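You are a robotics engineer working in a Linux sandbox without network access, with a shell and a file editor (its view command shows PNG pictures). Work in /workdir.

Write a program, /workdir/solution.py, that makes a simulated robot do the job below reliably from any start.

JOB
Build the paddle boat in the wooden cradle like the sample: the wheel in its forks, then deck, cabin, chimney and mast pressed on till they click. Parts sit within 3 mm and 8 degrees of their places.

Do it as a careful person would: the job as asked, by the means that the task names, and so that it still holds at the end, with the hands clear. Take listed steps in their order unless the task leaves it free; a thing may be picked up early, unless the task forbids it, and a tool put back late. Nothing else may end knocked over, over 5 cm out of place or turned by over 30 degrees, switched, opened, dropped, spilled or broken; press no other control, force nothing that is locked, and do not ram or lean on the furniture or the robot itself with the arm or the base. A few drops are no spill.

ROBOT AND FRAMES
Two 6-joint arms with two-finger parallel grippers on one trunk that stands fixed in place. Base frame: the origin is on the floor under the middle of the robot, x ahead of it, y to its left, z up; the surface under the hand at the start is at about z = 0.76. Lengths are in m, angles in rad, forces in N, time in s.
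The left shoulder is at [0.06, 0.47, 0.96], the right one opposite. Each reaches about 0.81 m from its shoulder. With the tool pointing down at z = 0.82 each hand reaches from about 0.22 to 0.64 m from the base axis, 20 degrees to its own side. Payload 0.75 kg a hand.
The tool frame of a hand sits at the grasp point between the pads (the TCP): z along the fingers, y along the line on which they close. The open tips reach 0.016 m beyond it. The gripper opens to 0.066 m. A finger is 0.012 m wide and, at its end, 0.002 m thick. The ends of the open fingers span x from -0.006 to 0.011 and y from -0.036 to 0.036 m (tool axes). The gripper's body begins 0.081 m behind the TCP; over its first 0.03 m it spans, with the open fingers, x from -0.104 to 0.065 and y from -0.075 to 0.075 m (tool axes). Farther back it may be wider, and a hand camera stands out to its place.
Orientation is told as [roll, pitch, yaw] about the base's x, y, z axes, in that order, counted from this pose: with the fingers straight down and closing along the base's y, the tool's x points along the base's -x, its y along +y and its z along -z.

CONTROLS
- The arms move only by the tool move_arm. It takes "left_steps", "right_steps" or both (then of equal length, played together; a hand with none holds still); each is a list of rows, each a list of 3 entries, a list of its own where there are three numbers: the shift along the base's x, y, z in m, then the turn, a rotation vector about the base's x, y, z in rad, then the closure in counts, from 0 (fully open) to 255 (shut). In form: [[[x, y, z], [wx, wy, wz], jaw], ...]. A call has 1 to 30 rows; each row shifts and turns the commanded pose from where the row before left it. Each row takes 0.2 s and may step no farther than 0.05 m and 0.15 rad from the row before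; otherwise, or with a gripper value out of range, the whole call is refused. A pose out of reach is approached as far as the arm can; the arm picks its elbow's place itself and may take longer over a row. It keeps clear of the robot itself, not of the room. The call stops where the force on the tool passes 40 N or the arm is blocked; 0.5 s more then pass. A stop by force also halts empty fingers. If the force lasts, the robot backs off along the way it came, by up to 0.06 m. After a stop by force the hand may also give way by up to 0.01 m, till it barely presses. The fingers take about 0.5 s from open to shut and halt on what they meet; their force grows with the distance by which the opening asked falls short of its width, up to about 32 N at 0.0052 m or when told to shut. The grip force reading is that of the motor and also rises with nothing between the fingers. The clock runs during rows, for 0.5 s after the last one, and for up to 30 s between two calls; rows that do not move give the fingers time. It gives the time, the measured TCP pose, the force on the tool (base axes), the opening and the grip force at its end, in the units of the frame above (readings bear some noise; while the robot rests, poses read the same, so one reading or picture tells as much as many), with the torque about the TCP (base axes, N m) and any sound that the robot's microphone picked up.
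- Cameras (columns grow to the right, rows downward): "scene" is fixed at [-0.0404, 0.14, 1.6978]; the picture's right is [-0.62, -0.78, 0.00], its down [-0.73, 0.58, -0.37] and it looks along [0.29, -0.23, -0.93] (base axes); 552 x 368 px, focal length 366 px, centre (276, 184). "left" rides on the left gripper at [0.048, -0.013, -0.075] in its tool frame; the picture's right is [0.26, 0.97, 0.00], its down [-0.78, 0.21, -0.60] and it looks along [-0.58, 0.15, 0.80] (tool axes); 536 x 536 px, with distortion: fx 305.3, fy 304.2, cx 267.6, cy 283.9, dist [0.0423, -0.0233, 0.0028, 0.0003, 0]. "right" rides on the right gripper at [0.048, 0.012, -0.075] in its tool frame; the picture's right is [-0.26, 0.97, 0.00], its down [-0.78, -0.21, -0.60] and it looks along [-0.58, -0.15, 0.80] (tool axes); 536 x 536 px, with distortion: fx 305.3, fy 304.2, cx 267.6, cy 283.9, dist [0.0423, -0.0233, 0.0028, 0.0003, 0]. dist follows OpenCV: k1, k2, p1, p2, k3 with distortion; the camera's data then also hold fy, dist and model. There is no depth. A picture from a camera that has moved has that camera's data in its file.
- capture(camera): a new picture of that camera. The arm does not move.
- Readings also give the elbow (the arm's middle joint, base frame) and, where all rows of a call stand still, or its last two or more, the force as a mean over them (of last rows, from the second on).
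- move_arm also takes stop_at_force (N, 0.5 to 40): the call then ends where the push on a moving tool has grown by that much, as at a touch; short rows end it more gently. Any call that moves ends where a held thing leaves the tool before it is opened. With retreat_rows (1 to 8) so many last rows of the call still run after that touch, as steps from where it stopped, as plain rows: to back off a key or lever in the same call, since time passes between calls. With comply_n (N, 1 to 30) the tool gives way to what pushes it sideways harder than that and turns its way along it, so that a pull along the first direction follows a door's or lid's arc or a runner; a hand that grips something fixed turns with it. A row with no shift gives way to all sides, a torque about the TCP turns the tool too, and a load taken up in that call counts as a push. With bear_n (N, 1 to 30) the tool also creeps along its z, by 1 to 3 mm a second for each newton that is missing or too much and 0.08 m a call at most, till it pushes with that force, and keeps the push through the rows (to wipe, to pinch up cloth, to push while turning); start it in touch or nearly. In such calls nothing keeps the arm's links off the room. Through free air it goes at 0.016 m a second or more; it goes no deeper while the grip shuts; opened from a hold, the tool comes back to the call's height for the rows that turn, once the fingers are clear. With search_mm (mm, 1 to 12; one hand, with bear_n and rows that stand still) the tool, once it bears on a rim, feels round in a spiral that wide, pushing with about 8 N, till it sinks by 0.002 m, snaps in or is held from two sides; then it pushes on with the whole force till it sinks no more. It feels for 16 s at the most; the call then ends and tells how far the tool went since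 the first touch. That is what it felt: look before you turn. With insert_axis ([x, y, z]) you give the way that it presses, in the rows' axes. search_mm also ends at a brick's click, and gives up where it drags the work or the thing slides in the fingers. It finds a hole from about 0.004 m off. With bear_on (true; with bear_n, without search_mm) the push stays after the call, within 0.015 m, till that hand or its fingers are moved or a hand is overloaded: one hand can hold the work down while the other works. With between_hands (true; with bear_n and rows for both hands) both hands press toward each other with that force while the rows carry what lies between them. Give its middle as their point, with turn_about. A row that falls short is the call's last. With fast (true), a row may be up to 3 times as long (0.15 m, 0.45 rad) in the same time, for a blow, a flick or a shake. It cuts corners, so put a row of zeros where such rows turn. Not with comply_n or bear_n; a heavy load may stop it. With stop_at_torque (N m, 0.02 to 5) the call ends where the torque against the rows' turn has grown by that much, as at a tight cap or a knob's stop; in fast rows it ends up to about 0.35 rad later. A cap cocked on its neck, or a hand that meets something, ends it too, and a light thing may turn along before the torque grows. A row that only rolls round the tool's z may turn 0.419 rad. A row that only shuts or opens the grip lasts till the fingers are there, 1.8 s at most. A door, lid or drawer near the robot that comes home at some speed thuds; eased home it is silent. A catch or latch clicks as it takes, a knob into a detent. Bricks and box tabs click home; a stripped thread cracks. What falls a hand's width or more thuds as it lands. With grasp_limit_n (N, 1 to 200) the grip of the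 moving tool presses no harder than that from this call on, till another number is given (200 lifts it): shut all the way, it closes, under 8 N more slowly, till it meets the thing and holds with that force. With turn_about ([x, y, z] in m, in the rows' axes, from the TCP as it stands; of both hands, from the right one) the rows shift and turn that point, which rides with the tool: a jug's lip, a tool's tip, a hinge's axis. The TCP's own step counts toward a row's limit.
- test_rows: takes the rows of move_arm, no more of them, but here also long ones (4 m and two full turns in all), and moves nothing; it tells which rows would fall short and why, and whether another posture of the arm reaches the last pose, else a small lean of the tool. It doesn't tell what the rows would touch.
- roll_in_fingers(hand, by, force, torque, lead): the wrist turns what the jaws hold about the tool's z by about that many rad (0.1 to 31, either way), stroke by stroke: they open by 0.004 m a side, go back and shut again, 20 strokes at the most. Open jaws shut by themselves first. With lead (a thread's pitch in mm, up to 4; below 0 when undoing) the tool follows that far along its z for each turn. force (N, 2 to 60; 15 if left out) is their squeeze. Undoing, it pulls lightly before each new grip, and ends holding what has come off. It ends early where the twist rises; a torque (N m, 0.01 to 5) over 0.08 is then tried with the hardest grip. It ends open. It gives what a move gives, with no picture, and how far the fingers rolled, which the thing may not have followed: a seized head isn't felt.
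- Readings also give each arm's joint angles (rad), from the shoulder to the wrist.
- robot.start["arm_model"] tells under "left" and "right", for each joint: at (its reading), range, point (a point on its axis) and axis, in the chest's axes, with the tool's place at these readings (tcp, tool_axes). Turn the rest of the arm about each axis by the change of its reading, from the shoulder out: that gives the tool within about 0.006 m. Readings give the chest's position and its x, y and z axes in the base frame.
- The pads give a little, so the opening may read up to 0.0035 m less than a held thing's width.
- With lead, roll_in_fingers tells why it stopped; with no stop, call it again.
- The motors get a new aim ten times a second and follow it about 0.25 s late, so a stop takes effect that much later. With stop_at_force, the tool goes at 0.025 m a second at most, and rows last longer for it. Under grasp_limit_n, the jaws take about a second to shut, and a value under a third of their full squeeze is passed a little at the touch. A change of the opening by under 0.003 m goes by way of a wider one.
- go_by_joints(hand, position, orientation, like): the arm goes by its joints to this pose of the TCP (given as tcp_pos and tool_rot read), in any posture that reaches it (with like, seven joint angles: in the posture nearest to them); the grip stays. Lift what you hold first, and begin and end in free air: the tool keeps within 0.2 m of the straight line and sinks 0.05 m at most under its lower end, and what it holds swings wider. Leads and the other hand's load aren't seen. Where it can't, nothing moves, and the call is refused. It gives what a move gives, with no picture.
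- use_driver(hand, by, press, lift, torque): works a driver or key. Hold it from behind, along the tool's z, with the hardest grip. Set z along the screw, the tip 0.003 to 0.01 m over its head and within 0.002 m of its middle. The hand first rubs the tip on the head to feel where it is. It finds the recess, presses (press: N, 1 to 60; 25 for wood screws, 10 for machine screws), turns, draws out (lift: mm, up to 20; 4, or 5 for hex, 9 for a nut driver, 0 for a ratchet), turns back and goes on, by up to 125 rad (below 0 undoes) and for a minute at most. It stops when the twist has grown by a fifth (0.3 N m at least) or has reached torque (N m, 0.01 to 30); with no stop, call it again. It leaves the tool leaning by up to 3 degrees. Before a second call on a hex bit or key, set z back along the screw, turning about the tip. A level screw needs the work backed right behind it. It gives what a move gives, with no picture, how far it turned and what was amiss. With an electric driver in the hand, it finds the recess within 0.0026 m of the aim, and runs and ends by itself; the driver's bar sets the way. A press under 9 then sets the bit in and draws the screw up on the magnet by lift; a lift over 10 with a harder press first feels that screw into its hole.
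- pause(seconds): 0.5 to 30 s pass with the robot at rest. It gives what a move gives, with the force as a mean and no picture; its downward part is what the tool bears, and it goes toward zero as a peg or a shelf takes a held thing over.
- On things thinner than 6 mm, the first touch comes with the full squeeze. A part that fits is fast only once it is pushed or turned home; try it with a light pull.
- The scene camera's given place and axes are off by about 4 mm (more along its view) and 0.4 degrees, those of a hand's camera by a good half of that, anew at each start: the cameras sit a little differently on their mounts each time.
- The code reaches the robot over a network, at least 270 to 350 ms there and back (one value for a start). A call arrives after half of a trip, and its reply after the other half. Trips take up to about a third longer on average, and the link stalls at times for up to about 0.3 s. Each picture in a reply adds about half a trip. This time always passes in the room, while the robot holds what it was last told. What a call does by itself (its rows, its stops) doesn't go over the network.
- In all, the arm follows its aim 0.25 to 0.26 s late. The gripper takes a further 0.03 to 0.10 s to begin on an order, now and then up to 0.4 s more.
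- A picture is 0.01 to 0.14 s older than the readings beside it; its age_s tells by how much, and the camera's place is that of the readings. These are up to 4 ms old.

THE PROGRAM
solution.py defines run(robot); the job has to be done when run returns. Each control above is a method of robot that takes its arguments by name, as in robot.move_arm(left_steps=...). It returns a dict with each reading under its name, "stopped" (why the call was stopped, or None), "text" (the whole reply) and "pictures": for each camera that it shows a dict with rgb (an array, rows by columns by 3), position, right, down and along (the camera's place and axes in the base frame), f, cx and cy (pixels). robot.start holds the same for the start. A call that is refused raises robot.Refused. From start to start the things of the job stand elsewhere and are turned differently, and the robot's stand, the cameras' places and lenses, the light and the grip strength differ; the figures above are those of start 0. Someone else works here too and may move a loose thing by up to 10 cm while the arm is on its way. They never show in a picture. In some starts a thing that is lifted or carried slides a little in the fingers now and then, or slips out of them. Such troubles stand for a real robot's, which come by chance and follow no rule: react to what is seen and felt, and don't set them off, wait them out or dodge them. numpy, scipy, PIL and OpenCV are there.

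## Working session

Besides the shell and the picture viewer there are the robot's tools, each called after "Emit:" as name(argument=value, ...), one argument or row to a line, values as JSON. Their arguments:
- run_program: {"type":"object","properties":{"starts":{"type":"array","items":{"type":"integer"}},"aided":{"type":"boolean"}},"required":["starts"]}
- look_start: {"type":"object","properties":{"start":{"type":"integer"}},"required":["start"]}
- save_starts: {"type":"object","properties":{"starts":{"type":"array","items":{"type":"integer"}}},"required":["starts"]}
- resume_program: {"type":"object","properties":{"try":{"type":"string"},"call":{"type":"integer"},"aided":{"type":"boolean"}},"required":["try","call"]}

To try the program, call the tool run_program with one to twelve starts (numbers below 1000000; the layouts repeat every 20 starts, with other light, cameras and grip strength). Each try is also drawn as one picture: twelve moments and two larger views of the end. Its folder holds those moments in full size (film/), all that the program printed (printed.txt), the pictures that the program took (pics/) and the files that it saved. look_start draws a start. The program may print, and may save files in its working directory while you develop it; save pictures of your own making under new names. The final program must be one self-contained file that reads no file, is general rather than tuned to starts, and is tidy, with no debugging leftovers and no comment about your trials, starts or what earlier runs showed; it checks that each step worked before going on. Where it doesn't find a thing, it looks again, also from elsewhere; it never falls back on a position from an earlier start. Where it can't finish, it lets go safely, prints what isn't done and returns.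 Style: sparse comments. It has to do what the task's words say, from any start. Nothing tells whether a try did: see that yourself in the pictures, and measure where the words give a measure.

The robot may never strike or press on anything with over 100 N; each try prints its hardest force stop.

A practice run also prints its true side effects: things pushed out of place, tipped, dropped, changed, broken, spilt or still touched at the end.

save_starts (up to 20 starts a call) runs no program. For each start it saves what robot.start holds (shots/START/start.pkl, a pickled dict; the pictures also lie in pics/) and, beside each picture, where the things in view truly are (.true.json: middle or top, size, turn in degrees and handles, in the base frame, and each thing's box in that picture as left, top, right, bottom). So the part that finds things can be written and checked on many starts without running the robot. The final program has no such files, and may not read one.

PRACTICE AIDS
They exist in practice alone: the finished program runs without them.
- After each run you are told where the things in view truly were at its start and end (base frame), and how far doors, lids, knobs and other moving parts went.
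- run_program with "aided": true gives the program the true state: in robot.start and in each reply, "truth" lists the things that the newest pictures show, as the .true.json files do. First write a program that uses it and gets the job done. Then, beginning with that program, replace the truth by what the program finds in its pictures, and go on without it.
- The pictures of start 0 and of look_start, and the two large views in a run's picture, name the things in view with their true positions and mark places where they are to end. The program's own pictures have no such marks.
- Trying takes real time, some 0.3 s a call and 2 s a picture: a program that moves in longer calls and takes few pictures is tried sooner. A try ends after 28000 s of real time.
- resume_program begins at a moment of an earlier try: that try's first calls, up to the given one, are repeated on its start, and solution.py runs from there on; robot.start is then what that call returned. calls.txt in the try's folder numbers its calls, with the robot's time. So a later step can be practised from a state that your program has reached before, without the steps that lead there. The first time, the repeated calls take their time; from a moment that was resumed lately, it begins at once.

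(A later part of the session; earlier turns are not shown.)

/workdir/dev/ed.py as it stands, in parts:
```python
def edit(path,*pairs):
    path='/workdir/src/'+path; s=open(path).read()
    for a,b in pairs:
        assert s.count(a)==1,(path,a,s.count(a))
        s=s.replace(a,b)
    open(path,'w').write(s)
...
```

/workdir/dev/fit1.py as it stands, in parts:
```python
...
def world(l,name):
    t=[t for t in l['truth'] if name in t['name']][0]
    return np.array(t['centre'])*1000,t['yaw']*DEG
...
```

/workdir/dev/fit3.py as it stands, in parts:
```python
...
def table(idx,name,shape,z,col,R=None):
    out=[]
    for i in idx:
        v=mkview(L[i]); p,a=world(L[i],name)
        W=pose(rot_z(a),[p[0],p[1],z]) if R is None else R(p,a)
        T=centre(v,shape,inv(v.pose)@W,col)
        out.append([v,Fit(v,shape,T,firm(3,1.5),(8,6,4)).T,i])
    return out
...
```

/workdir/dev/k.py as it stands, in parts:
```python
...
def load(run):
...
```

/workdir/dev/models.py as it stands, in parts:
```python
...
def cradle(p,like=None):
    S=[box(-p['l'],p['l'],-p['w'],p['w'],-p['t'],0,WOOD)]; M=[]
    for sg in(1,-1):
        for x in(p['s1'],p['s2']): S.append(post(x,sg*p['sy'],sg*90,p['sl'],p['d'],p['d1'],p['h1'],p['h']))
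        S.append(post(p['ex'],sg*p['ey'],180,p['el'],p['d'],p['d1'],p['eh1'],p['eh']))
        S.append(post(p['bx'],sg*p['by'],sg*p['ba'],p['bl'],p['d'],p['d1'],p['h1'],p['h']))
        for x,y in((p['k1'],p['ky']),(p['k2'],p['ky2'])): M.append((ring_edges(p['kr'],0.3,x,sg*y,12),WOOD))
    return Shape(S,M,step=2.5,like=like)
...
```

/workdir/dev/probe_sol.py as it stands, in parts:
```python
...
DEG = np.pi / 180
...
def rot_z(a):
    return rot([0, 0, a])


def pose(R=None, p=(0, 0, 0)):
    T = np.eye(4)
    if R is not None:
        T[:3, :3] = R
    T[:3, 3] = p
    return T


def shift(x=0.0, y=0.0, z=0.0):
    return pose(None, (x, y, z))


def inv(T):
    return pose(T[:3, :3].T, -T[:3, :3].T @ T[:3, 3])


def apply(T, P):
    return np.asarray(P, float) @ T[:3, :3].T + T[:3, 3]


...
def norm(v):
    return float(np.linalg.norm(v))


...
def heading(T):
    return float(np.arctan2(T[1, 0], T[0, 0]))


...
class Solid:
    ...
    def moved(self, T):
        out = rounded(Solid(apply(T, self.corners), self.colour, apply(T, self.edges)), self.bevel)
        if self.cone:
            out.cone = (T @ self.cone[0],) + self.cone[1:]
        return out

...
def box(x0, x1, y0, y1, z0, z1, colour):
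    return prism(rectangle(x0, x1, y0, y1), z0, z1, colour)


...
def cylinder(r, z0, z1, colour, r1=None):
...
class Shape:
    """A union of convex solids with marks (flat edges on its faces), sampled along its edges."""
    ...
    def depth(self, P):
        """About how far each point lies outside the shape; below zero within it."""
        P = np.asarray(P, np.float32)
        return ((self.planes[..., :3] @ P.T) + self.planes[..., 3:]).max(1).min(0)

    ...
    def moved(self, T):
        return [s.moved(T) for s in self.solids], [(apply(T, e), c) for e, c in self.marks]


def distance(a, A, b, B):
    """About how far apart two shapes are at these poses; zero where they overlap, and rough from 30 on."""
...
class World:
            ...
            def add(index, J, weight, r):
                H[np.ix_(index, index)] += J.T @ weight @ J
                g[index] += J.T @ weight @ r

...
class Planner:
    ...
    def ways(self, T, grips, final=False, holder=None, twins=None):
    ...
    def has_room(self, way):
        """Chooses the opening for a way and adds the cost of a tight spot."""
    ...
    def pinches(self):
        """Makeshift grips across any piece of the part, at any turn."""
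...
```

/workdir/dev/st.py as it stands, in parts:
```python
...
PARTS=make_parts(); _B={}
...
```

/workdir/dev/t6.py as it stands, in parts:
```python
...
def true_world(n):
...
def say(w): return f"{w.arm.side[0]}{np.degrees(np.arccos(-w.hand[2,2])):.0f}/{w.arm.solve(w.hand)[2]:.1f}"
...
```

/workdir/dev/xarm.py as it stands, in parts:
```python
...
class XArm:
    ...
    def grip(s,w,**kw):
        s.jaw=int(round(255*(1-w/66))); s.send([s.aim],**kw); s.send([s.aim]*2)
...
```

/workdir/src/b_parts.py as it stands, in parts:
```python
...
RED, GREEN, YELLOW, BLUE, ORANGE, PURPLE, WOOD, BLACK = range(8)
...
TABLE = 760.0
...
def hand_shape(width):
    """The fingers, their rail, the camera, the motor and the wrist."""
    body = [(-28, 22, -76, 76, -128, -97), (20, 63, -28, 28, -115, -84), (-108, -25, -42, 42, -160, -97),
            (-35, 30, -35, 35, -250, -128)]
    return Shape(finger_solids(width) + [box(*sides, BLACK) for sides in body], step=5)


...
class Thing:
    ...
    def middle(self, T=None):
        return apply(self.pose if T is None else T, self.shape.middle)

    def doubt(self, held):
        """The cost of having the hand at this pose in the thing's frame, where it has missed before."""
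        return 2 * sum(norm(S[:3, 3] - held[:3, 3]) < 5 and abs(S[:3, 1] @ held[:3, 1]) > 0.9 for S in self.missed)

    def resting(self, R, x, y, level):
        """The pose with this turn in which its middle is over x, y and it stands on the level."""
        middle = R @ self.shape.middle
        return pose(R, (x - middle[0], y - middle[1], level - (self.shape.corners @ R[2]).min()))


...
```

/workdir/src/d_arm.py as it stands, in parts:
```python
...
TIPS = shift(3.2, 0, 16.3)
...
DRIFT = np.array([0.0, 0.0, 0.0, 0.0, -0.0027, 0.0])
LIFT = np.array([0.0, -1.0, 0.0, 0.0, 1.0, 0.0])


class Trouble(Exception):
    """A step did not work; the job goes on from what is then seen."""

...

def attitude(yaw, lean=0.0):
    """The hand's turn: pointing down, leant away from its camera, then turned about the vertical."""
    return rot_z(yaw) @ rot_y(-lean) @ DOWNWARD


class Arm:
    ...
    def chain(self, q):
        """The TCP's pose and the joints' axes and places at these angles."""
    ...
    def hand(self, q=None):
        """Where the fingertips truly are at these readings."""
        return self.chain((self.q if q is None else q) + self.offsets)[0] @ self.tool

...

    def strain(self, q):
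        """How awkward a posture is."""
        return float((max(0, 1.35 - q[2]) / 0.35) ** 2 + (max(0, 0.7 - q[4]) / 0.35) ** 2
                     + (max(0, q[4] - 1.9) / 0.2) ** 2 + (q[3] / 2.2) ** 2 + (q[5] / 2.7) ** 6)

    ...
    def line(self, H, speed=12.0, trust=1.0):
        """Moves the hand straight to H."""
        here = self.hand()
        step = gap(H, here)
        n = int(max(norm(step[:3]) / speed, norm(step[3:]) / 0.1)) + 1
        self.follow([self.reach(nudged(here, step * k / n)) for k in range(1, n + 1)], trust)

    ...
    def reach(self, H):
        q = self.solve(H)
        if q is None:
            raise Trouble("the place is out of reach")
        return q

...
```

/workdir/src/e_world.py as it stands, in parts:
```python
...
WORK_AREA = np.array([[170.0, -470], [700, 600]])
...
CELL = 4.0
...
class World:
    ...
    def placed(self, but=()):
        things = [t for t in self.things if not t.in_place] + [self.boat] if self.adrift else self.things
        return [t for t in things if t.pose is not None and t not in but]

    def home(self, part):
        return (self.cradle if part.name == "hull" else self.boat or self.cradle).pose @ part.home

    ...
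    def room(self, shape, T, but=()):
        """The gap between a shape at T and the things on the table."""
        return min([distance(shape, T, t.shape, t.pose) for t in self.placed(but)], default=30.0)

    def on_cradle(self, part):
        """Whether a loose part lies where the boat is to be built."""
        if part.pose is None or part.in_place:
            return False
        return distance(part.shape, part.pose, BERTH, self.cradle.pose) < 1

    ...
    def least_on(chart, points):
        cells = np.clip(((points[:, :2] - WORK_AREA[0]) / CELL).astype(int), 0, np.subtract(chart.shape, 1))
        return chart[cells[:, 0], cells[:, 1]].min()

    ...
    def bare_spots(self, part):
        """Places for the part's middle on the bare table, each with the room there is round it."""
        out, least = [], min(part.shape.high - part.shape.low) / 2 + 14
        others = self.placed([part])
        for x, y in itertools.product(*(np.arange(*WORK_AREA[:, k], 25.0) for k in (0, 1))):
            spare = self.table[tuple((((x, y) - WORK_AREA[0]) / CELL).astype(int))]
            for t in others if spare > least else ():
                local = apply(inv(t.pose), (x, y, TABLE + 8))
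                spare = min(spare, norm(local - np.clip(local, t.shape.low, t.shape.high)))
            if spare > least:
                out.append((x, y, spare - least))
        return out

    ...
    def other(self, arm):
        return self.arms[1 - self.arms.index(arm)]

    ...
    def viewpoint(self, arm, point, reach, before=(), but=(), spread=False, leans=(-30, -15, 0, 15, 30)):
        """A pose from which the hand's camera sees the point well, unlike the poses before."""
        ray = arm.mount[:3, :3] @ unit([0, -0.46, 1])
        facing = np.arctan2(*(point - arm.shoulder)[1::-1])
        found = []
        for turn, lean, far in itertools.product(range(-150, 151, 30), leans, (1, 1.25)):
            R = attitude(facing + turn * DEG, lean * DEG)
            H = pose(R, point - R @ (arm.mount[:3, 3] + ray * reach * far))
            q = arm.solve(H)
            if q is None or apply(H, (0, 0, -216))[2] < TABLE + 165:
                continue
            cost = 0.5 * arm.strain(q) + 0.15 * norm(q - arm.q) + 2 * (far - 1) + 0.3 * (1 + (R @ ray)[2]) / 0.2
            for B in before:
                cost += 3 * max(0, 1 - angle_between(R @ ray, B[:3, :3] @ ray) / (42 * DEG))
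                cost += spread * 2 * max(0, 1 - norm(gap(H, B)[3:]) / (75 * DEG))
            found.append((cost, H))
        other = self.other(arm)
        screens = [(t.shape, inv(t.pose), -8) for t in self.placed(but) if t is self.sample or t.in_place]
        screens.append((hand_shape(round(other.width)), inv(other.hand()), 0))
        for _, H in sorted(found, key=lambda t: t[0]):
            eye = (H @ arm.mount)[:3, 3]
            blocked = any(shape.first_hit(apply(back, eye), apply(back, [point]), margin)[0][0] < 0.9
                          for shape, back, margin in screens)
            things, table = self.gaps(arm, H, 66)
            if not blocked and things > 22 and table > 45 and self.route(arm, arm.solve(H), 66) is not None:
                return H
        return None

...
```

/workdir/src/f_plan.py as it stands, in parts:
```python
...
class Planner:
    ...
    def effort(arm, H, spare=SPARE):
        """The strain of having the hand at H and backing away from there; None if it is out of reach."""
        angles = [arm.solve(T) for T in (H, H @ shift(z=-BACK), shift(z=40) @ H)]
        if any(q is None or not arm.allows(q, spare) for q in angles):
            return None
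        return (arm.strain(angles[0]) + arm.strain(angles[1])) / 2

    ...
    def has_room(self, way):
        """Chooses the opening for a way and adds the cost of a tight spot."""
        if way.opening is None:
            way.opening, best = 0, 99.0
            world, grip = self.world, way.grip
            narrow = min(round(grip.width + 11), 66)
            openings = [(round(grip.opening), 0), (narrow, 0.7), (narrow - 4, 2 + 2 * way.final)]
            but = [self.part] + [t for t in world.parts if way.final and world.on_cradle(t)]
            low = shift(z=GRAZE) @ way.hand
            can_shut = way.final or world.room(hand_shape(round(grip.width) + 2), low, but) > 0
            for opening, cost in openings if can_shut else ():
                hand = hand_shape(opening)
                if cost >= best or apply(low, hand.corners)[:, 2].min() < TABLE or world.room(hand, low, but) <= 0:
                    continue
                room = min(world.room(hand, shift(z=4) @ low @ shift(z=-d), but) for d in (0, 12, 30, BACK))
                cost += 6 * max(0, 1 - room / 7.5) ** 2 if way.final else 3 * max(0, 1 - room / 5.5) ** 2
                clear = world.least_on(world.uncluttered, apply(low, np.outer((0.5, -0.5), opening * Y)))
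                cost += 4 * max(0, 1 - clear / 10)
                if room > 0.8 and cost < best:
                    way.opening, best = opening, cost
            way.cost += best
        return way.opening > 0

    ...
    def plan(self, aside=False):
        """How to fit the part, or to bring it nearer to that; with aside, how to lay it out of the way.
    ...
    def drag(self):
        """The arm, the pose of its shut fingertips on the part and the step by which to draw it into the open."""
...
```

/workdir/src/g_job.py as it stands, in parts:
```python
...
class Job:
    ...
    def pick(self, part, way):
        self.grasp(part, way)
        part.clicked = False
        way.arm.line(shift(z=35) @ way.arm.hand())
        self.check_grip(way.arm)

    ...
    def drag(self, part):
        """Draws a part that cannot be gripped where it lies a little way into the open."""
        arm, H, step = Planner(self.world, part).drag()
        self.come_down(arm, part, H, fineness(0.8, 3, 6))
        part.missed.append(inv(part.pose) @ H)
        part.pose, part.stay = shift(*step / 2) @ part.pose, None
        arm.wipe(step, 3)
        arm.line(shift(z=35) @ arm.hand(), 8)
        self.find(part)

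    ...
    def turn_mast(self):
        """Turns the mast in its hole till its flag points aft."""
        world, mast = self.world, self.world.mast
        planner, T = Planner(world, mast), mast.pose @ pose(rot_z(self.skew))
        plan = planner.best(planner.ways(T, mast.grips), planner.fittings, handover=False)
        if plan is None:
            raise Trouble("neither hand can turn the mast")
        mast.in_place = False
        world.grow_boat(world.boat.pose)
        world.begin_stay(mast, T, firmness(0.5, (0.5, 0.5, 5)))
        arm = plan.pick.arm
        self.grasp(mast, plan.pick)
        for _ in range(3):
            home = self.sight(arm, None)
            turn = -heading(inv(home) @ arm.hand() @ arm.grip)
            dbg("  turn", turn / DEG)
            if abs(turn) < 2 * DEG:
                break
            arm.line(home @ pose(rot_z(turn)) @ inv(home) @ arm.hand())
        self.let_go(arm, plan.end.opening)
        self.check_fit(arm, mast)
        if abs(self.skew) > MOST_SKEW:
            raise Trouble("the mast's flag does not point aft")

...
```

Emit:
resume_program(
  try="049_start5009",
  call=2,
)

```text
start 5009: the program ran to its end; ended at 105 s after 202 calls; force stops 0; side effects: none; picture: runs/051_start5009/film.png
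truly, at the start (base frame, m): red hull middle [0.374, 0.258, 0.774], turned 154.0 degrees; green paddle wheel middle [0.353, 0.109, 0.779], turned -86.0 degrees; yellow deck middle [0.265, -0.251, 0.766], turned -90.0 degrees; blue cabin middle [0.391, -0.205, 0.778], turned 46.0 degrees; orange chimney middle [0.342, -0.154, 0.769], turned -140.0 degrees; purple mast middle [0.322, -0.081, 0.774], turned 162.0 degrees; glued sample boat middle [0.452, 0.026, 0.817], turned -90.0 degrees; marker pen middle [0.505, 0.05, 0.769], turned -78.0 degrees; olive towel middle [0.645, 0.149, 0.781]; kitchen scale middle [0.555, -0.25, 0.769], turned -90.0 degrees; sealer timer middle [0.677, -0.167, 0.79], turned to -51.4 degrees (shut -120.0, open 120.0)
truly, at the end (base frame, m): red hull middle [0.374, 0.258, 0.774], turned 154.0 degrees; green paddle wheel middle [0.353, 0.109, 0.779], turned -86.0 degrees; yellow deck middle [0.265, -0.251, 0.766], turned -90.0 degrees; blue cabin middle [0.391, -0.205, 0.778], turned 46.0 degrees; orange chimney middle [0.342, -0.154, 0.769], turned -140.0 degrees; purple mast middle [0.322, -0.081, 0.774], turned 162.0 degrees; kitchen scale middle [0.555, -0.25, 0.769], turned -90.0 degrees; glued sample boat middle [0.452, 0.026, 0.817], turned -90.0 degrees; marker pen middle [0.505, 0.05, 0.769], turned -78.0 degrees; sealer timer middle [0.677, -0.167, 0.79], turned to -51.4 degrees (shut -120.0, open 120.0)
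truly, parts that move: sealer timer turns from -120 (shut) to 120 (open) degrees: -51.4 at the start, -51.4 to -51.4 on the way, -51.4 at the end
{'stopped': None, 'text': 'every row is in reach', 'every row is in reach': '', 'pictures': {}}
close x 765 (280, 27.0, 'every row is in reach') (240, 0.0) (235, 0.0, "right hand would fall short: row 1 (row 1: the arm would meet the robot's body; short by 0.005 m and 0.0 rad; no clear posture reaches the last pose f")
close x 800 (280, 30.0, 'every row is in reach') (225, 0.0) (220, 0.0, "right hand would fall short: row 1 (row 1: the arm would meet the robot's body; short by 0.007 m and 0.0 rad; no clear posture reaches the last pose f")
close x 830 (280, 30.0, 'every row is in reach') (215, 0.0) (210, 0.0, "right hand would fall short: row 1 (row 1: the arm would meet the robot's body; short by 0.004 m and 0.0 rad; no clear posture reaches the last pose f")
close y cam far 765 (280, 27.0, 'every row is in reach') (205, 0.0) (200, 0.0, "right hand would fall short: row 1 (row 1: the arm would meet the robot's body; short by 0.008 m and 0.0 rad; no clear posture reaches the last pose f")
close y cam far 800 (280, 30.0, 'every row is in reach') (200, 1.4) (195, 0.0, 'every row is in reach')
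close y cam far 830 (280, 30.0, 'every row is in reach') (200, 9.8) (195, 5.9, 'every row is in reach')
close y cam near 765 (280, 30.0, 'every row is in reach') (205, 0.0) (200, 0.0, "right hand would fall short: row 1 (row 1: the arm would meet the robot's body; short by 0.006 m and 0.0 rad; no clear posture reaches the last pose f")
close y cam near 800 (280, 30.0, 'every row is in reach') (200, 6.0) (195, 2.0, 'every row is in reach')
close y cam near 830 (280, 30.0, 'every row is in reach') (200, 10.9) (195, 6.8, 'every row is in reach')
close x shut 765 (280, 27.0, 'every row is in reach') (205, 0.0) (200, 0.0, "right hand would fall short: row 1 (row 1: the arm would meet the robot's body; short by 0.006 m and 0.0 rad; no clear posture reaches the last pose f")
close x shut 800 (280, 30.0, 'every row is in reach') (200, 1.7) (195, 0.0, 'every row is in reach')
close x shut 830 (280, 30.0, 'every row is in reach') (200, 10.5) (195, 7.4, 'every row is in reach')
calls 202 pictures 0 real 61 cpu 3
```

```bash
cd /workdir/dev; cat ed.py; cat t6.py; grep -n "missed" ../src/*.py; grep -n "\.room(" ../src/*.py | cut -c1-170
```

```text
def edit(path,*pairs):
    path='/workdir/src/'+path; s=open(path).read()
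    for a,b in pairs:
        assert s.count(a)==1,(path,a,s.count(a))
        s=s.replace(a,b)
    open(path,'w').write(s)
def between(path,a,b,new):
    path='/workdir/src/'+path; s=open(path).read(); i=s.index(a); j=s.index(b,i) if b else len(s)
    open(path,'w').write(s[:i]+new+s[j:])
from k import *
class R:
    def __init__(s,n): s.start=start(n)
def true_world(n):
    r=R(n); link=Link(r); arms=[Arm(link,s) for s in('left','right')]; W=World(link,arms); T=truth(n); v=View(r.start['pictures']['scene'])
    b=np.array(T['boat']['centre'])*1000; Rz=rot_z(-np.pi/2)
    W.sample.pose=W.sample.resting(Rz,b[0],b[1],TABLE); W.cradle.pose=pose(Rz,(b[0]-130,b[1]-63.5,770)); W.rack.pose=pose(Rz,(b[0]-80,b[1]-302,773.6))
    W.locate_roughly(W.rack,[v]) or setattr(W.rack,'pose',pose(Rz,(b[0]-80,b[1]-302,773.6)))
    for p in W.parts:
        if p.name not in T: W.locate_roughly(p,[v]); continue
        t=T[p.name]; c=np.array(t['centre'])*1000
        R0=p.rests[1 if p is W.chimney and t['tilt']>45 else 0]
        if p in(W.mast,W.wheel):
            cs=W.candidates(v,p,c,50)
            Rr=cs[0][1][:3,:3] if cs and p is W.wheel else rot_z(heading(cs[0][1]@inv(pose(R0))) if cs else 0)@R0
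        else: Rr=rot_z(t['yaw']*DEG)@R0
        p.pose=p.resting(Rr,c[0],c[1],t['foot_top_z'][0]*1000 if p is not W.mast else (770 if c[2]>771 else 760))
    W.note_table([v]); W.table[:]=np.maximum(W.table,0)
    return W
def say(w): return f"{w.arm.side[0]}{np.degrees(np.arccos(-w.hand[2,2])):.0f}/{w.arm.solve(w.hand)[2]:.1f}"
if __name__=='__main__':
  for n in eval(sys.argv[1]):
    W=true_world(n); out=[]; t0=time.time()
    def do(p,aside=False):
        for k in range(3):
            try: pl=Planner(W,p).plan(aside)
            except Trouble as e: out.append(p.name[:2]+' FAIL'); break
            if pl is None or pl.end is None: out.append(p.name[:2]+(' NONE' if pl is None else ' PICK '+say(pl.pick))); break
            out.append(f"{p.name[:2]} {say(pl.pick)}{'~' if pl.meeting else '>'}{say(pl.end)}{'' if pl.end.final else '_'}({pl.cost:.1f})")
            p.pose=pl.end.pose
            if aside: return
            if pl.end.final: break
        p.pose=W.home(p); p.in_place=True
    for p in W.parts[1:]:
        if p.pose is not None and W.on_cradle(p): do(p,True)
    for p in W.parts:
        if p.pose is not None: do(p)
    print(n,np.round(W.cradle.pose[:2,3]),' '.join(out),f'{time.time()-t0:.0f}s',flush=True)
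../src/b_parts.py:198:        self.missed = []
../src/b_parts.py:204:        """The cost of having the hand at this pose in the thing's frame, where it has missed before."""
../src/b_parts.py:205:        return 2 * sum(norm(S[:3, 3] - held[:3, 3]) < 5 and abs(S[:3, 1] @ held[:3, 1]) > 0.9 for S in self.missed)
../src/g_job.py:127:            part.missed.append(way.grip.pose)
../src/g_job.py:128:            raise Trouble(f"the fingers missed the {part.name}")
../src/g_job.py:151:            part.missed.append(way.grip.pose)
../src/g_job.py:242:        part.missed.append(inv(part.pose) @ H)
../src/e_world.py:428:        return self.least_on(self.table, apply(T, part.shape.corners)) > 8 and self.room(part.shape, T, [part]) > 12
../src/e_world.py:449:        least = min(min([self.room(s, T, but)] + [distance(s, T, *o) for o in theirs]) for s, T in shapes)
../src/f_plan.py:65:            can_shut = way.final or world.room(hand_shape(round(grip.width) + 2), low, but) > 0
../src/f_plan.py:68:                if cost >= best or apply(low, hand.corners)[:, 2].min() < TABLE or world.room(hand, low, but) <= 0:
../src/f_plan.py:70:                room = min(world.room(hand, shift(z=4) @ low @ shift(z=-d), but) for d in (0, 12, 30, BACK))
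../src/f_plan.py:109:            if all(self.world.room(s, S, [self.part]) > 25 and apply(S, s.corners)[:, 2].min() > TABLE + 55
../src/f_plan.py:257:            room = min(world.room(part.shape, shift(*(s * step + 4 * UP)) @ part.pose, [part]) for s in (0.3, 0.6, 1))
../src/f_plan.py:264:        hands = [H for _, H in sorted(hands, key=lambda t: t[0]) if world.room(hand_shape(0), H, [part]) > 2]
../src/f_plan.py:268:                if all(self.effort(arm, T) is not None and world.room(hand_shape(0), T, [part]) > 2 for T in poses):
../src/g_job.py:448:            room = min(world.room(hand_shape(0), shift(z=z) @ H, [part, world.hull]) for z in (0, 20))
../src/g_job.py:453:                    least = min([room] + [world.room(hand_shape(0), T, [part, world.hull]) for T in swung])
```

```bash
cd /workdir/dev; cp -r ../src ../keep/src048; python - <<'E'
from ed import *
edit('d_arm.py',
('''LIFT = np.array([0.0, -1.0, 0.0, 0.0, 1.0, 0.0])
''','''LIFT = np.array([0.0, -1.0, 0.0, 0.0, 1.0, 0.0])
# The robot's own trunk: the slab that the arms stand on, and their feet.
TRUNK = Shape([box(-200, 184, -650, 650, 700, 837, BLACK)]
              + [cylinder(90, 837, 1000, BLACK).moved(shift(60, y)) for y in (470, -470)], step=50)
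'''),
('''def attitude(yaw''','''def trunk_gap(shape, T):
    return float(TRUNK.depth(apply(T, shape.spots)).min())


def attitude(yaw'''),
('''    def strain(self, q):''','''    def is_held_back(self, shape, H):
        """Whether the robot, which goes by its readings, would keep the hand from H to clear its trunk."""
        return trunk_gap(shape, self.chain(self.reach(H))[0] @ TIPS) < -2

    def strain(self, q):'''))
edit('e_world.py',
('''        """The gap between a shape at T and the things on the table."""
        return min([distance(shape, T, t.shape, t.pose) for t in self.placed(but)], default=30.0)
''','''        """The gap between a shape at T and the things on the table or the robot's trunk."""
        return min([max(trunk_gap(shape, T), 0)] + [distance(shape, T, t.shape, t.pose) for t in self.placed(but)])
'''),
('''        screens.append((hand_shape(round(other.width)), inv(other.hand()), 0))
''','''        screens += [(hand_shape(round(other.width)), inv(other.hand()), 0), (TRUNK, np.eye(4), -8)]
'''),
('''            spare = self.table[tuple((((x, y) - WORK_AREA[0]) / CELL).astype(int))]
''','''            spare = min(self.least_on(self.table, np.array([[x, y]])), TRUNK.depth([(x, y, TABLE)])[0] - 35)
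'''))
edit('f_plan.py',
('''                if room > 0.8 and cost < best:
''','''                if room > 0.8 and cost < best and not way.arm.is_held_back(hand, way.hand):
'''),
('''                if all(self.effort(arm, T) is not None and world.room(hand_shape(0), T, [part]) > 2 for T in poses):
                    return arm, H, step
''','''                if all(self.effort(arm, T) is not None and world.room(hand_shape(0), T, [part]) > 2
                       and not arm.is_held_back(hand_shape(0), T) for T in poses):
                    return arm, H, step
'''))
edit('b_parts.py',
('''        self.missed = []
''','''        self.missed, self.failures = [], 0
'''),
('''    def doubt(self, held):''','''    def note_miss(self, held):
        self.missed.append(held)
        self.failures += 1

    def doubt(self, held):'''))
edit('g_job.py',
('''            part.missed.append(way.grip.pose)
            raise Trouble(f"the fingers missed''','''            part.note_miss(way.grip.pose)
            raise Trouble(f"the fingers missed'''),
('''            part.missed.append(way.grip.pose)
            raise Trouble(f"something keeps''','''            part.note_miss(way.grip.pose)
            raise Trouble(f"something keeps'''),
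('''        part.clicked = False
        way.arm.line(shift(z=35) @ way.arm.hand())
''','''        part.clicked, part.failures = False, 0
        way.arm.line(shift(z=35) @ way.arm.hand())
'''),
('''        arm, H, step = Planner(self.world, part).drag()
''','''        part.failures = 0
        arm, H, step = Planner(self.world, part).drag()
'''),
('''        if plan is None:
            return self.drag(part)
''','''        if plan is None or part.failures >= 3:
            return self.drag(part)
'''))
E
cat > t22.py <<'E'
"""random displacements: is there always a way to get at the part?"""
from t6 import *
rng=np.random.default_rng(int(sys.argv[2]))
for n in eval(sys.argv[1]):
    W=true_world(n); out=[]; t0=time.time()
    edge_x=W.cradle.pose[0,3]-127; edge_y=W.cradle.pose[1,3]-335
    for p in W.parts[1:]:
        if p.pose is not None and W.on_cradle(p):
            pl=Planner(W,p).plan(True)
            if pl and pl.end: p.pose=pl.end.pose
    for p in W.parts:
        if p.pose is None: continue
        P0=p.pose; k=0
        while k<int(sys.argv[3]):
            a=rng.uniform(0,2*np.pi); d=rng.uniform(40,100); m=p.middle(P0)
            T=p.resting(rot_z(rng.uniform(-.3,.3))@P0[:3,:3],m[0]+d*np.cos(a),m[1]+d*np.sin(a),TABLE)
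            C=apply(T,p.shape.corners)
            if C[:,0].min()<edge_x or C[:,1].min()<edge_y or W.room(p.shape,T,[p])<3: continue
            s=np.array([W.cradle.pose[0,3]+230,W.cradle.pose[1,3]-215])
            if (np.abs(C[:,:2]-s)<(112,85)).all(1).any(): continue
            k+=1; p.pose=T; steps=[]
            for r in range(5):
                try:
                    pl=Planner(W,p).plan()
                    if pl is None:
                        arm,H,step=Planner(W,p).drag(); p.pose=shift(*step)@p.pose; steps.append('drag'); continue
                except Trouble as e: steps.append('FAIL'); break
                if pl.end is None: steps.append('pinch'); break
                steps.append('fit' if pl.end.final else 'relay'); p.pose=pl.end.pose
                if pl.end.final: break
            if steps not in (['fit'],['relay','fit']): out.append(f"{p.name} {np.round(p.middle(T)[:2])} {'>'.join(steps)}")
        p.pose=W.home(p); p.in_place=True
    print(n,np.round(W.cradle.pose[:2,3]),'; '.join(out),f'{time.time()-t0:.0f}s',flush=True)
E
(python t22.py "range(0,10)" 1 6 > /tmp/a.txt 2>&1 &  python t22.py "range(10,20)" 1 6 > /tmp/b.txt 2>&1; wait); cat /tmp/a.txt /tmp/b.txt
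```

```text
0 [322. -38.] deck [ 234. -277.] pinch 41s
1 [422.  62.] chimney [645.  23.] FAIL; chimney [626.  17.] FAIL 65s
2 [422.  62.] wheel [488. 161.] pinch; wheel [375. 216.] pinch; wheel [467. 248.] pinch; wheel [493. 175.] pinch; wheel [419. 221.] pinch; wheel [377. 189.] pinch 49s
3 [372.  12.] mast [506. -39.] pinch 89s
4 [372. 112.] wheel [493. 308.] pinch; wheel [452. 279.] pinch; wheel [369. 270.] pinch; wheel [442. 298.] pinch; wheel [448. 309.] pinch; wheel [482. 297.] pinch; deck [422. -21.] pinch; deck [435. -22.] pinch; deck [431. -15.] pinch; deck [441. -17.] pinch; cabin [539.  39.] pinch; cabin [542.  40.] pinch 115s
5 [322. -38.] deck [ 224. -196.] pinch 20s
6 [372. -38.]  16s
7 [372. 112.] wheel [404. 329.] pinch; wheel [370. 296.] pinch; wheel [301. 199.] pinch; wheel [331. 324.] pinch; wheel [334. 319.] pinch; wheel [396. 315.] pinch 17s
8 [322.  12.] deck [ 232. -240.] pinch; deck [ 237. -141.] pinch; deck [ 229. -177.] pinch; deck [ 223. -187.] pinch 7s
9 [322. -38.] deck [ 230. -177.] pinch; deck [ 236. -195.] pinch; deck [ 231. -210.] pinch; mast [423. -75.] pinch; mast [404. -54.] pinch 51s
10 [372.  62.] mast [477. 195.] pinch 37s
11 [372. 112.] cabin [618.   9.] FAIL; cabin [632.  34.] FAIL; cabin [577.  48.] FAIL; cabin [617.  80.] FAIL 51s
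12 [372.  12.]  13s
13 [372.  12.]  15s
14 [422. 162.] chimney [570. 136.] drag>fit 20s
15 [322.  12.] deck [ 224. -161.] pinch; deck [ 232. -176.] pinch 37s
16 [372. 112.] wheel [430. 303.] pinch; wheel [375. 236.] pinch; wheel [464. 302.] pinch; wheel [448. 282.] pinch; wheel [458. 310.] pinch; wheel [461. 338.] pinch 30s
17 [422.  62.] wheel [485. 267.] pinch; wheel [408. 174.] pinch; wheel [435. 260.] pinch; wheel [382. 213.] pinch; wheel [402. 222.] pinch; wheel [386. 194.] pinch; mast [565. -37.] pinch; mast [585. -39.] pinch 77s
18 [322.  62.] deck [232. -80.] pinch 30s
19 [422. 112.] cabin [533.  65.] pinch 32s
```

```bash
cd /workdir/dev; cat > t23.py <<'E'
from t6 import *
n=int(sys.argv[1]); W=true_world(n); p=getattr(W,sys.argv[2]); 
print('orig',np.round(p.middle()),np.round(p.pose[2,:3],2))
for q in W.parts[1:]:
    if q.pose is not None and W.on_cradle(q):
        pl=Planner(W,q).plan(True); q.pose=pl.end.pose
for q in W.parts:
    if q is p: break
    q.pose=W.home(q); q.in_place=True
for xy in eval(sys.argv[3]):
    p.pose=p.resting(p.pose[:3,:3],*xy,TABLE); P=Planner(W,p)
    picks=P.ways(p.pose,p.grips); ok=[w for w in picks if P.has_room(w)]
    pin=P.pinches(); okp=sorted([w for w in pin if P.has_room(w)],key=lambda w:w.cost)
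    print(xy,'picks',len(picks),'with room',len(ok),[(say(w),round(w.cost,1)) for w in ok[:4]],'pinches',len(pin),len(okp))
    for w in okp[:3]: print('   ',say(w),round(w.cost,1),'at',np.round(w.grip.pose[:3,3]),'closing',np.round(w.grip.pose[:3,1],2),'width',w.grip.width)
    pl=P.plan(); print('   plan',pl and (say(pl.pick),pl.end and say(pl.end),round(pl.cost,1)))
    try: arm,H,step=P.drag(); print('   drag',arm.side,np.round(H[:3,3]),np.round(H[:3,2],2),np.round(step))
    except Trouble as e: print('  ',e)
E
python t23.py 9 deck "[(226,-285),(230,-177),(236,-195),(245,-200)]"; python t23.py 11 cabin "[(577,48),(618,9),(560,30)]"; python t23.py 1 chimney "[(645,23),(626,17),(610,0)]"; python t23.py 7 wheel "[(370,296)]";  python t23.py 4 deck "[(431,-15)]"
```

```text
orig [ 265. -251.  766.] [0. 0. 1.]
(226, -285) picks 31 with room 0 [] pinches 59 6
    r36/2.5 6.7 at [63.  7. -9.] closing [-0.5   0.87  0.  ] width 36.0
    r36/2.5 7.3 at [50.  6. -9.] closing [-0.5   0.87  0.  ] width 52.0
    r20/2.6 7.3 at [ 63.   7. -10.] closing [-0.5   0.87  0.  ] width 35.0
   plan ('r36/2.5', None, np.float64(6.7))
   drag right [ 226. -285.  773.] [ 0.  0. -1.] [ 44. -10.   0.]
(230, -177) picks 45 with room 0 [] pinches 60 8
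    r20/2.4 5.9 at [ 63.   7. -10.] closing [-0.5   0.87  0.  ] width 35.0
    r20/2.4 6.1 at [ 63.   7. -10.] closing [ 0.5  -0.87  0.  ] width 35.0
    r36/2.4 6.3 at [50.  6. -9.] closing [-0.5   0.87  0.  ] width 52.0
   plan ('r20/2.4', None, np.float64(5.9))
   drag right [ 230. -177.  773.] [ 0.  0. -1.] [ 20. -46.   0.]
(236, -195) picks 44 with room 0 [] pinches 63 13
    r20/2.4 5.7 at [ 63.   7. -10.] closing [-0.5   0.87  0.  ] width 35.0
    r20/2.4 5.9 at [ 63.   7. -10.] closing [ 0.5  -0.87  0.  ] width 35.0
    r20/2.4 6.2 at [ 50.   6. -10.] closing [-0.5   0.87  0.  ] width 52.0
   plan ('r20/2.4', None, np.float64(5.7))
   drag right [ 236. -195.  773.] [ 0.  0. -1.] [ 21. -46.   0.]
(245, -200) picks 46 with room 34 [('r0/2.2', np.float64(3.2)), ('r10/2.1', np.float64(3.1)), ('r10/2.3', np.float64(4.0)), ('r20/1.9', np.float64(3.4))] pinches 64 31
    r0/2.4 5.2 at [ 62.   8. -11.] closing [ 0.5  -0.87  0.  ] width 39.0
    r20/2.4 5.3 at [ 50.   6. -10.] closing [-0.5   0.87  0.  ] width 52.0
    r0/2.4 5.3 at [ 66.   3. -11.] closing [ 0.17 -0.98  0.  ] width 33.0
   plan ('r0/2.2', 'r0/1.3', np.float64(3.2))
   drag right [ 245. -200.  773.] [ 0.  0. -1.] [ 25. -20.   0.]
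orig [535.  38. 778.] [0. 0. 1.]
(577, 48) picks 8 with room 0 [] pinches 15 0
   plan None
   neither hand can get at the cabin
(618, 9) picks 0 with room 0 [] pinches 0 0
   plan None
   neither hand can get at the cabin
(560, 30) picks 8 with room 0 [] pinches 17 0
   plan None
   drag left [556.  37. 795.] [ 0.59  0.   -0.81] [-40.   0.   0.]
orig [582. -24. 782.] [0. 0. 1.]
(645, 23) picks 0 with room 0 [] pinches 0 0
   plan None
   neither hand can get at the chimney
(626, 17) picks 0 with room 0 [] pinches 0 0
   plan None
   neither hand can get at the chimney
(610, 0) picks 0 with room 0 [] pinches 0 0
   plan None
   neither hand can get at the chimney
orig [342. 257. 785.] [-0.54  0.    0.84]
(370, 296) picks 31 with room 19 [('l8/1.9', np.float64(0.1)), ('l9/1.9', np.float64(0.7)), ('l9/1.9', np.float64(0.7)), ('l9/1.9', np.float64(1.6))] pinches 216 204
    l0/2.1 1.8 at [ 0.  0. -0.] closing [0.17 0.98 0.11] width 34.0
    l0/2.0 2.3 at [ 6. -1.  2.] closing [0.17 0.98 0.11] width 35.0
    l0/2.1 2.3 at [ 2. -0.  1.] closing [-0.84  0.03 -0.54] width 44.0
   plan ('l8/1.9', None, np.float64(0.1))
   drag left [370. 296. 805.] [ 0.  0. -1.] [  0. -25.   0.]
orig [372. -47. 766.] [0. 0. 1.]
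(431, -15) picks 26 with room 18 [('r10/1.2', np.float64(0.9)), ('r20/1.4', np.float64(1.0)), ('r20/1.1', np.float64(1.2)), ('r20/1.4', np.float64(1.4))] pinches 46 24
    r20/1.1 3.4 at [ 13.   0. -10.] closing [0.05 1.   0.  ] width 55.0
    r20/1.2 3.9 at [ 13.   0. -10.] closing [-0.05 -1.    0.  ] width 55.0
    r20/1.4 4.0 at [-27.   0. -10.] closing [0.05 1.   0.  ] width 55.0
   plan ('r10/1.2', None, np.float64(0.9))
   drag right [431. -15. 773.] [ 0.34  0.   -0.94] [24. -8.  0.]
```

```bash
cd /workdir/dev; cat > t24.py <<'E'
from st import *
P={p.name:p for p in PARTS}
tot=0
for d in sorted(glob.glob('/workdir/runs/0[34]*')):
    if not os.path.exists(d+'/log.pkl'): continue
    L=pickle.load(open(d+'/log.pkl','rb')); N=[s for s in L['notes'] if 'things' in s]
    if len(L['log'])<200: continue
    tot+=1; touched=set(); first={}
    for s in N:
        for a in s['arms'].values():
            if a['held']: touched.add(a['held'])
        for n,(T,stay,inp) in s['things'].items():
            if n in P and n not in touched and T is not None and (stay or s['kind']=='step'):
                m=P[n].middle(T)
                if n not in first: first[n]=(m,T)
                elif stay and norm(m-first[n][0])>22:
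                    print(os.path.basename(d),n,np.round(first[n][0][:2]),'->',np.round(m[:2]),round(norm(m-first[n][0])),'turn',round(heading(T@inv(first[n][1]))/DEG),'at',s['at'],'reach',round(min(norm(m[:2]-[60,y]) for y in(470,-470)))); first[n]=(m,T)
print(tot)
E
python t24.py
```

```text
030_start6 hull [372. 263.] -> [364. 197.] 66 turn 49 at 73 reach 409
031_start1 chimney [600. -26.] -> [582. -27.] 23 turn -82 at 202 reach 684
031_start4 chimney [481. 133.] -> [ 304. -148.] 332 turn -104 at 221 reach 404
031_start5 deck [ 245. -276.] -> [ 281. -231.] 57 turn 164 at 200 reach 325
031_start6 deck [ 313. -250.] -> [ 307. -220.] 31 turn 161 at 135 reach 352
031_start9 cabin [ 399. -202.] -> [ 401. -172.] 30 turn -9 at 147 reach 453
033_start10 hull [337. 331.] -> [354. 349.] 25 turn -85 at 69 reach 318
034_start103 cabin [ 404. -276.] -> [ 474. -286.] 71 turn -5 at 181 reach 453
034_start104 chimney [492. 119.] -> [ 304. -149.] 328 turn -102 at 233 reach 403
034_start11 hull [495. 349.] -> [478. 409.] 63 turn 26 at 74 reach 422
034_start113 cabin [478. -59.] -> [560. -22.] 90 turn 4 at 166 reach 671
037_start103 mast [477. -44.] -> [433. -19.] 51 turn -4 at 6 reach 586
037_start103 chimney [381.  36.] -> [436. 209.] 188 turn 95 at 118 reach 457
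038_start126 hull [374. 262.] -> [440. 230.] 73 turn 68 at 79 reach 449
042_start121 chimney [601. -27.] -> [582. -29.] 25 turn -89 at 217 reach 684
042_start125 hull [428. 239.] -> [466. 288.] 62 turn 1 at 77 reach 445
042_start138 deck [ 276. -171.] -> [ 276. -138.] 33 turn 142 at 140 reach 396
043_start2066 deck [ 312. -249.] -> [ 302. -220.] 30 turn 158 at 134 reach 348
043_start2187 hull [486. 380.] -> [473. 439.] 60 turn 3 at 56 reach 414
044_start4042 cabin [ 440. -240.] -> [ 523. -239.] 83 turn 22 at 151 reach 517
044_start4065 hull [428. 238.] -> [485. 262.] 61 turn -6 at 82 reach 473
044_start4229 deck [ 271. -249.] -> [ 237. -225.] 42 turn -3 at 140 reach 302
049_start5001 chimney [598. -26.] -> [581. -25.] 23 turn -95 at 188 reach 685
85
```

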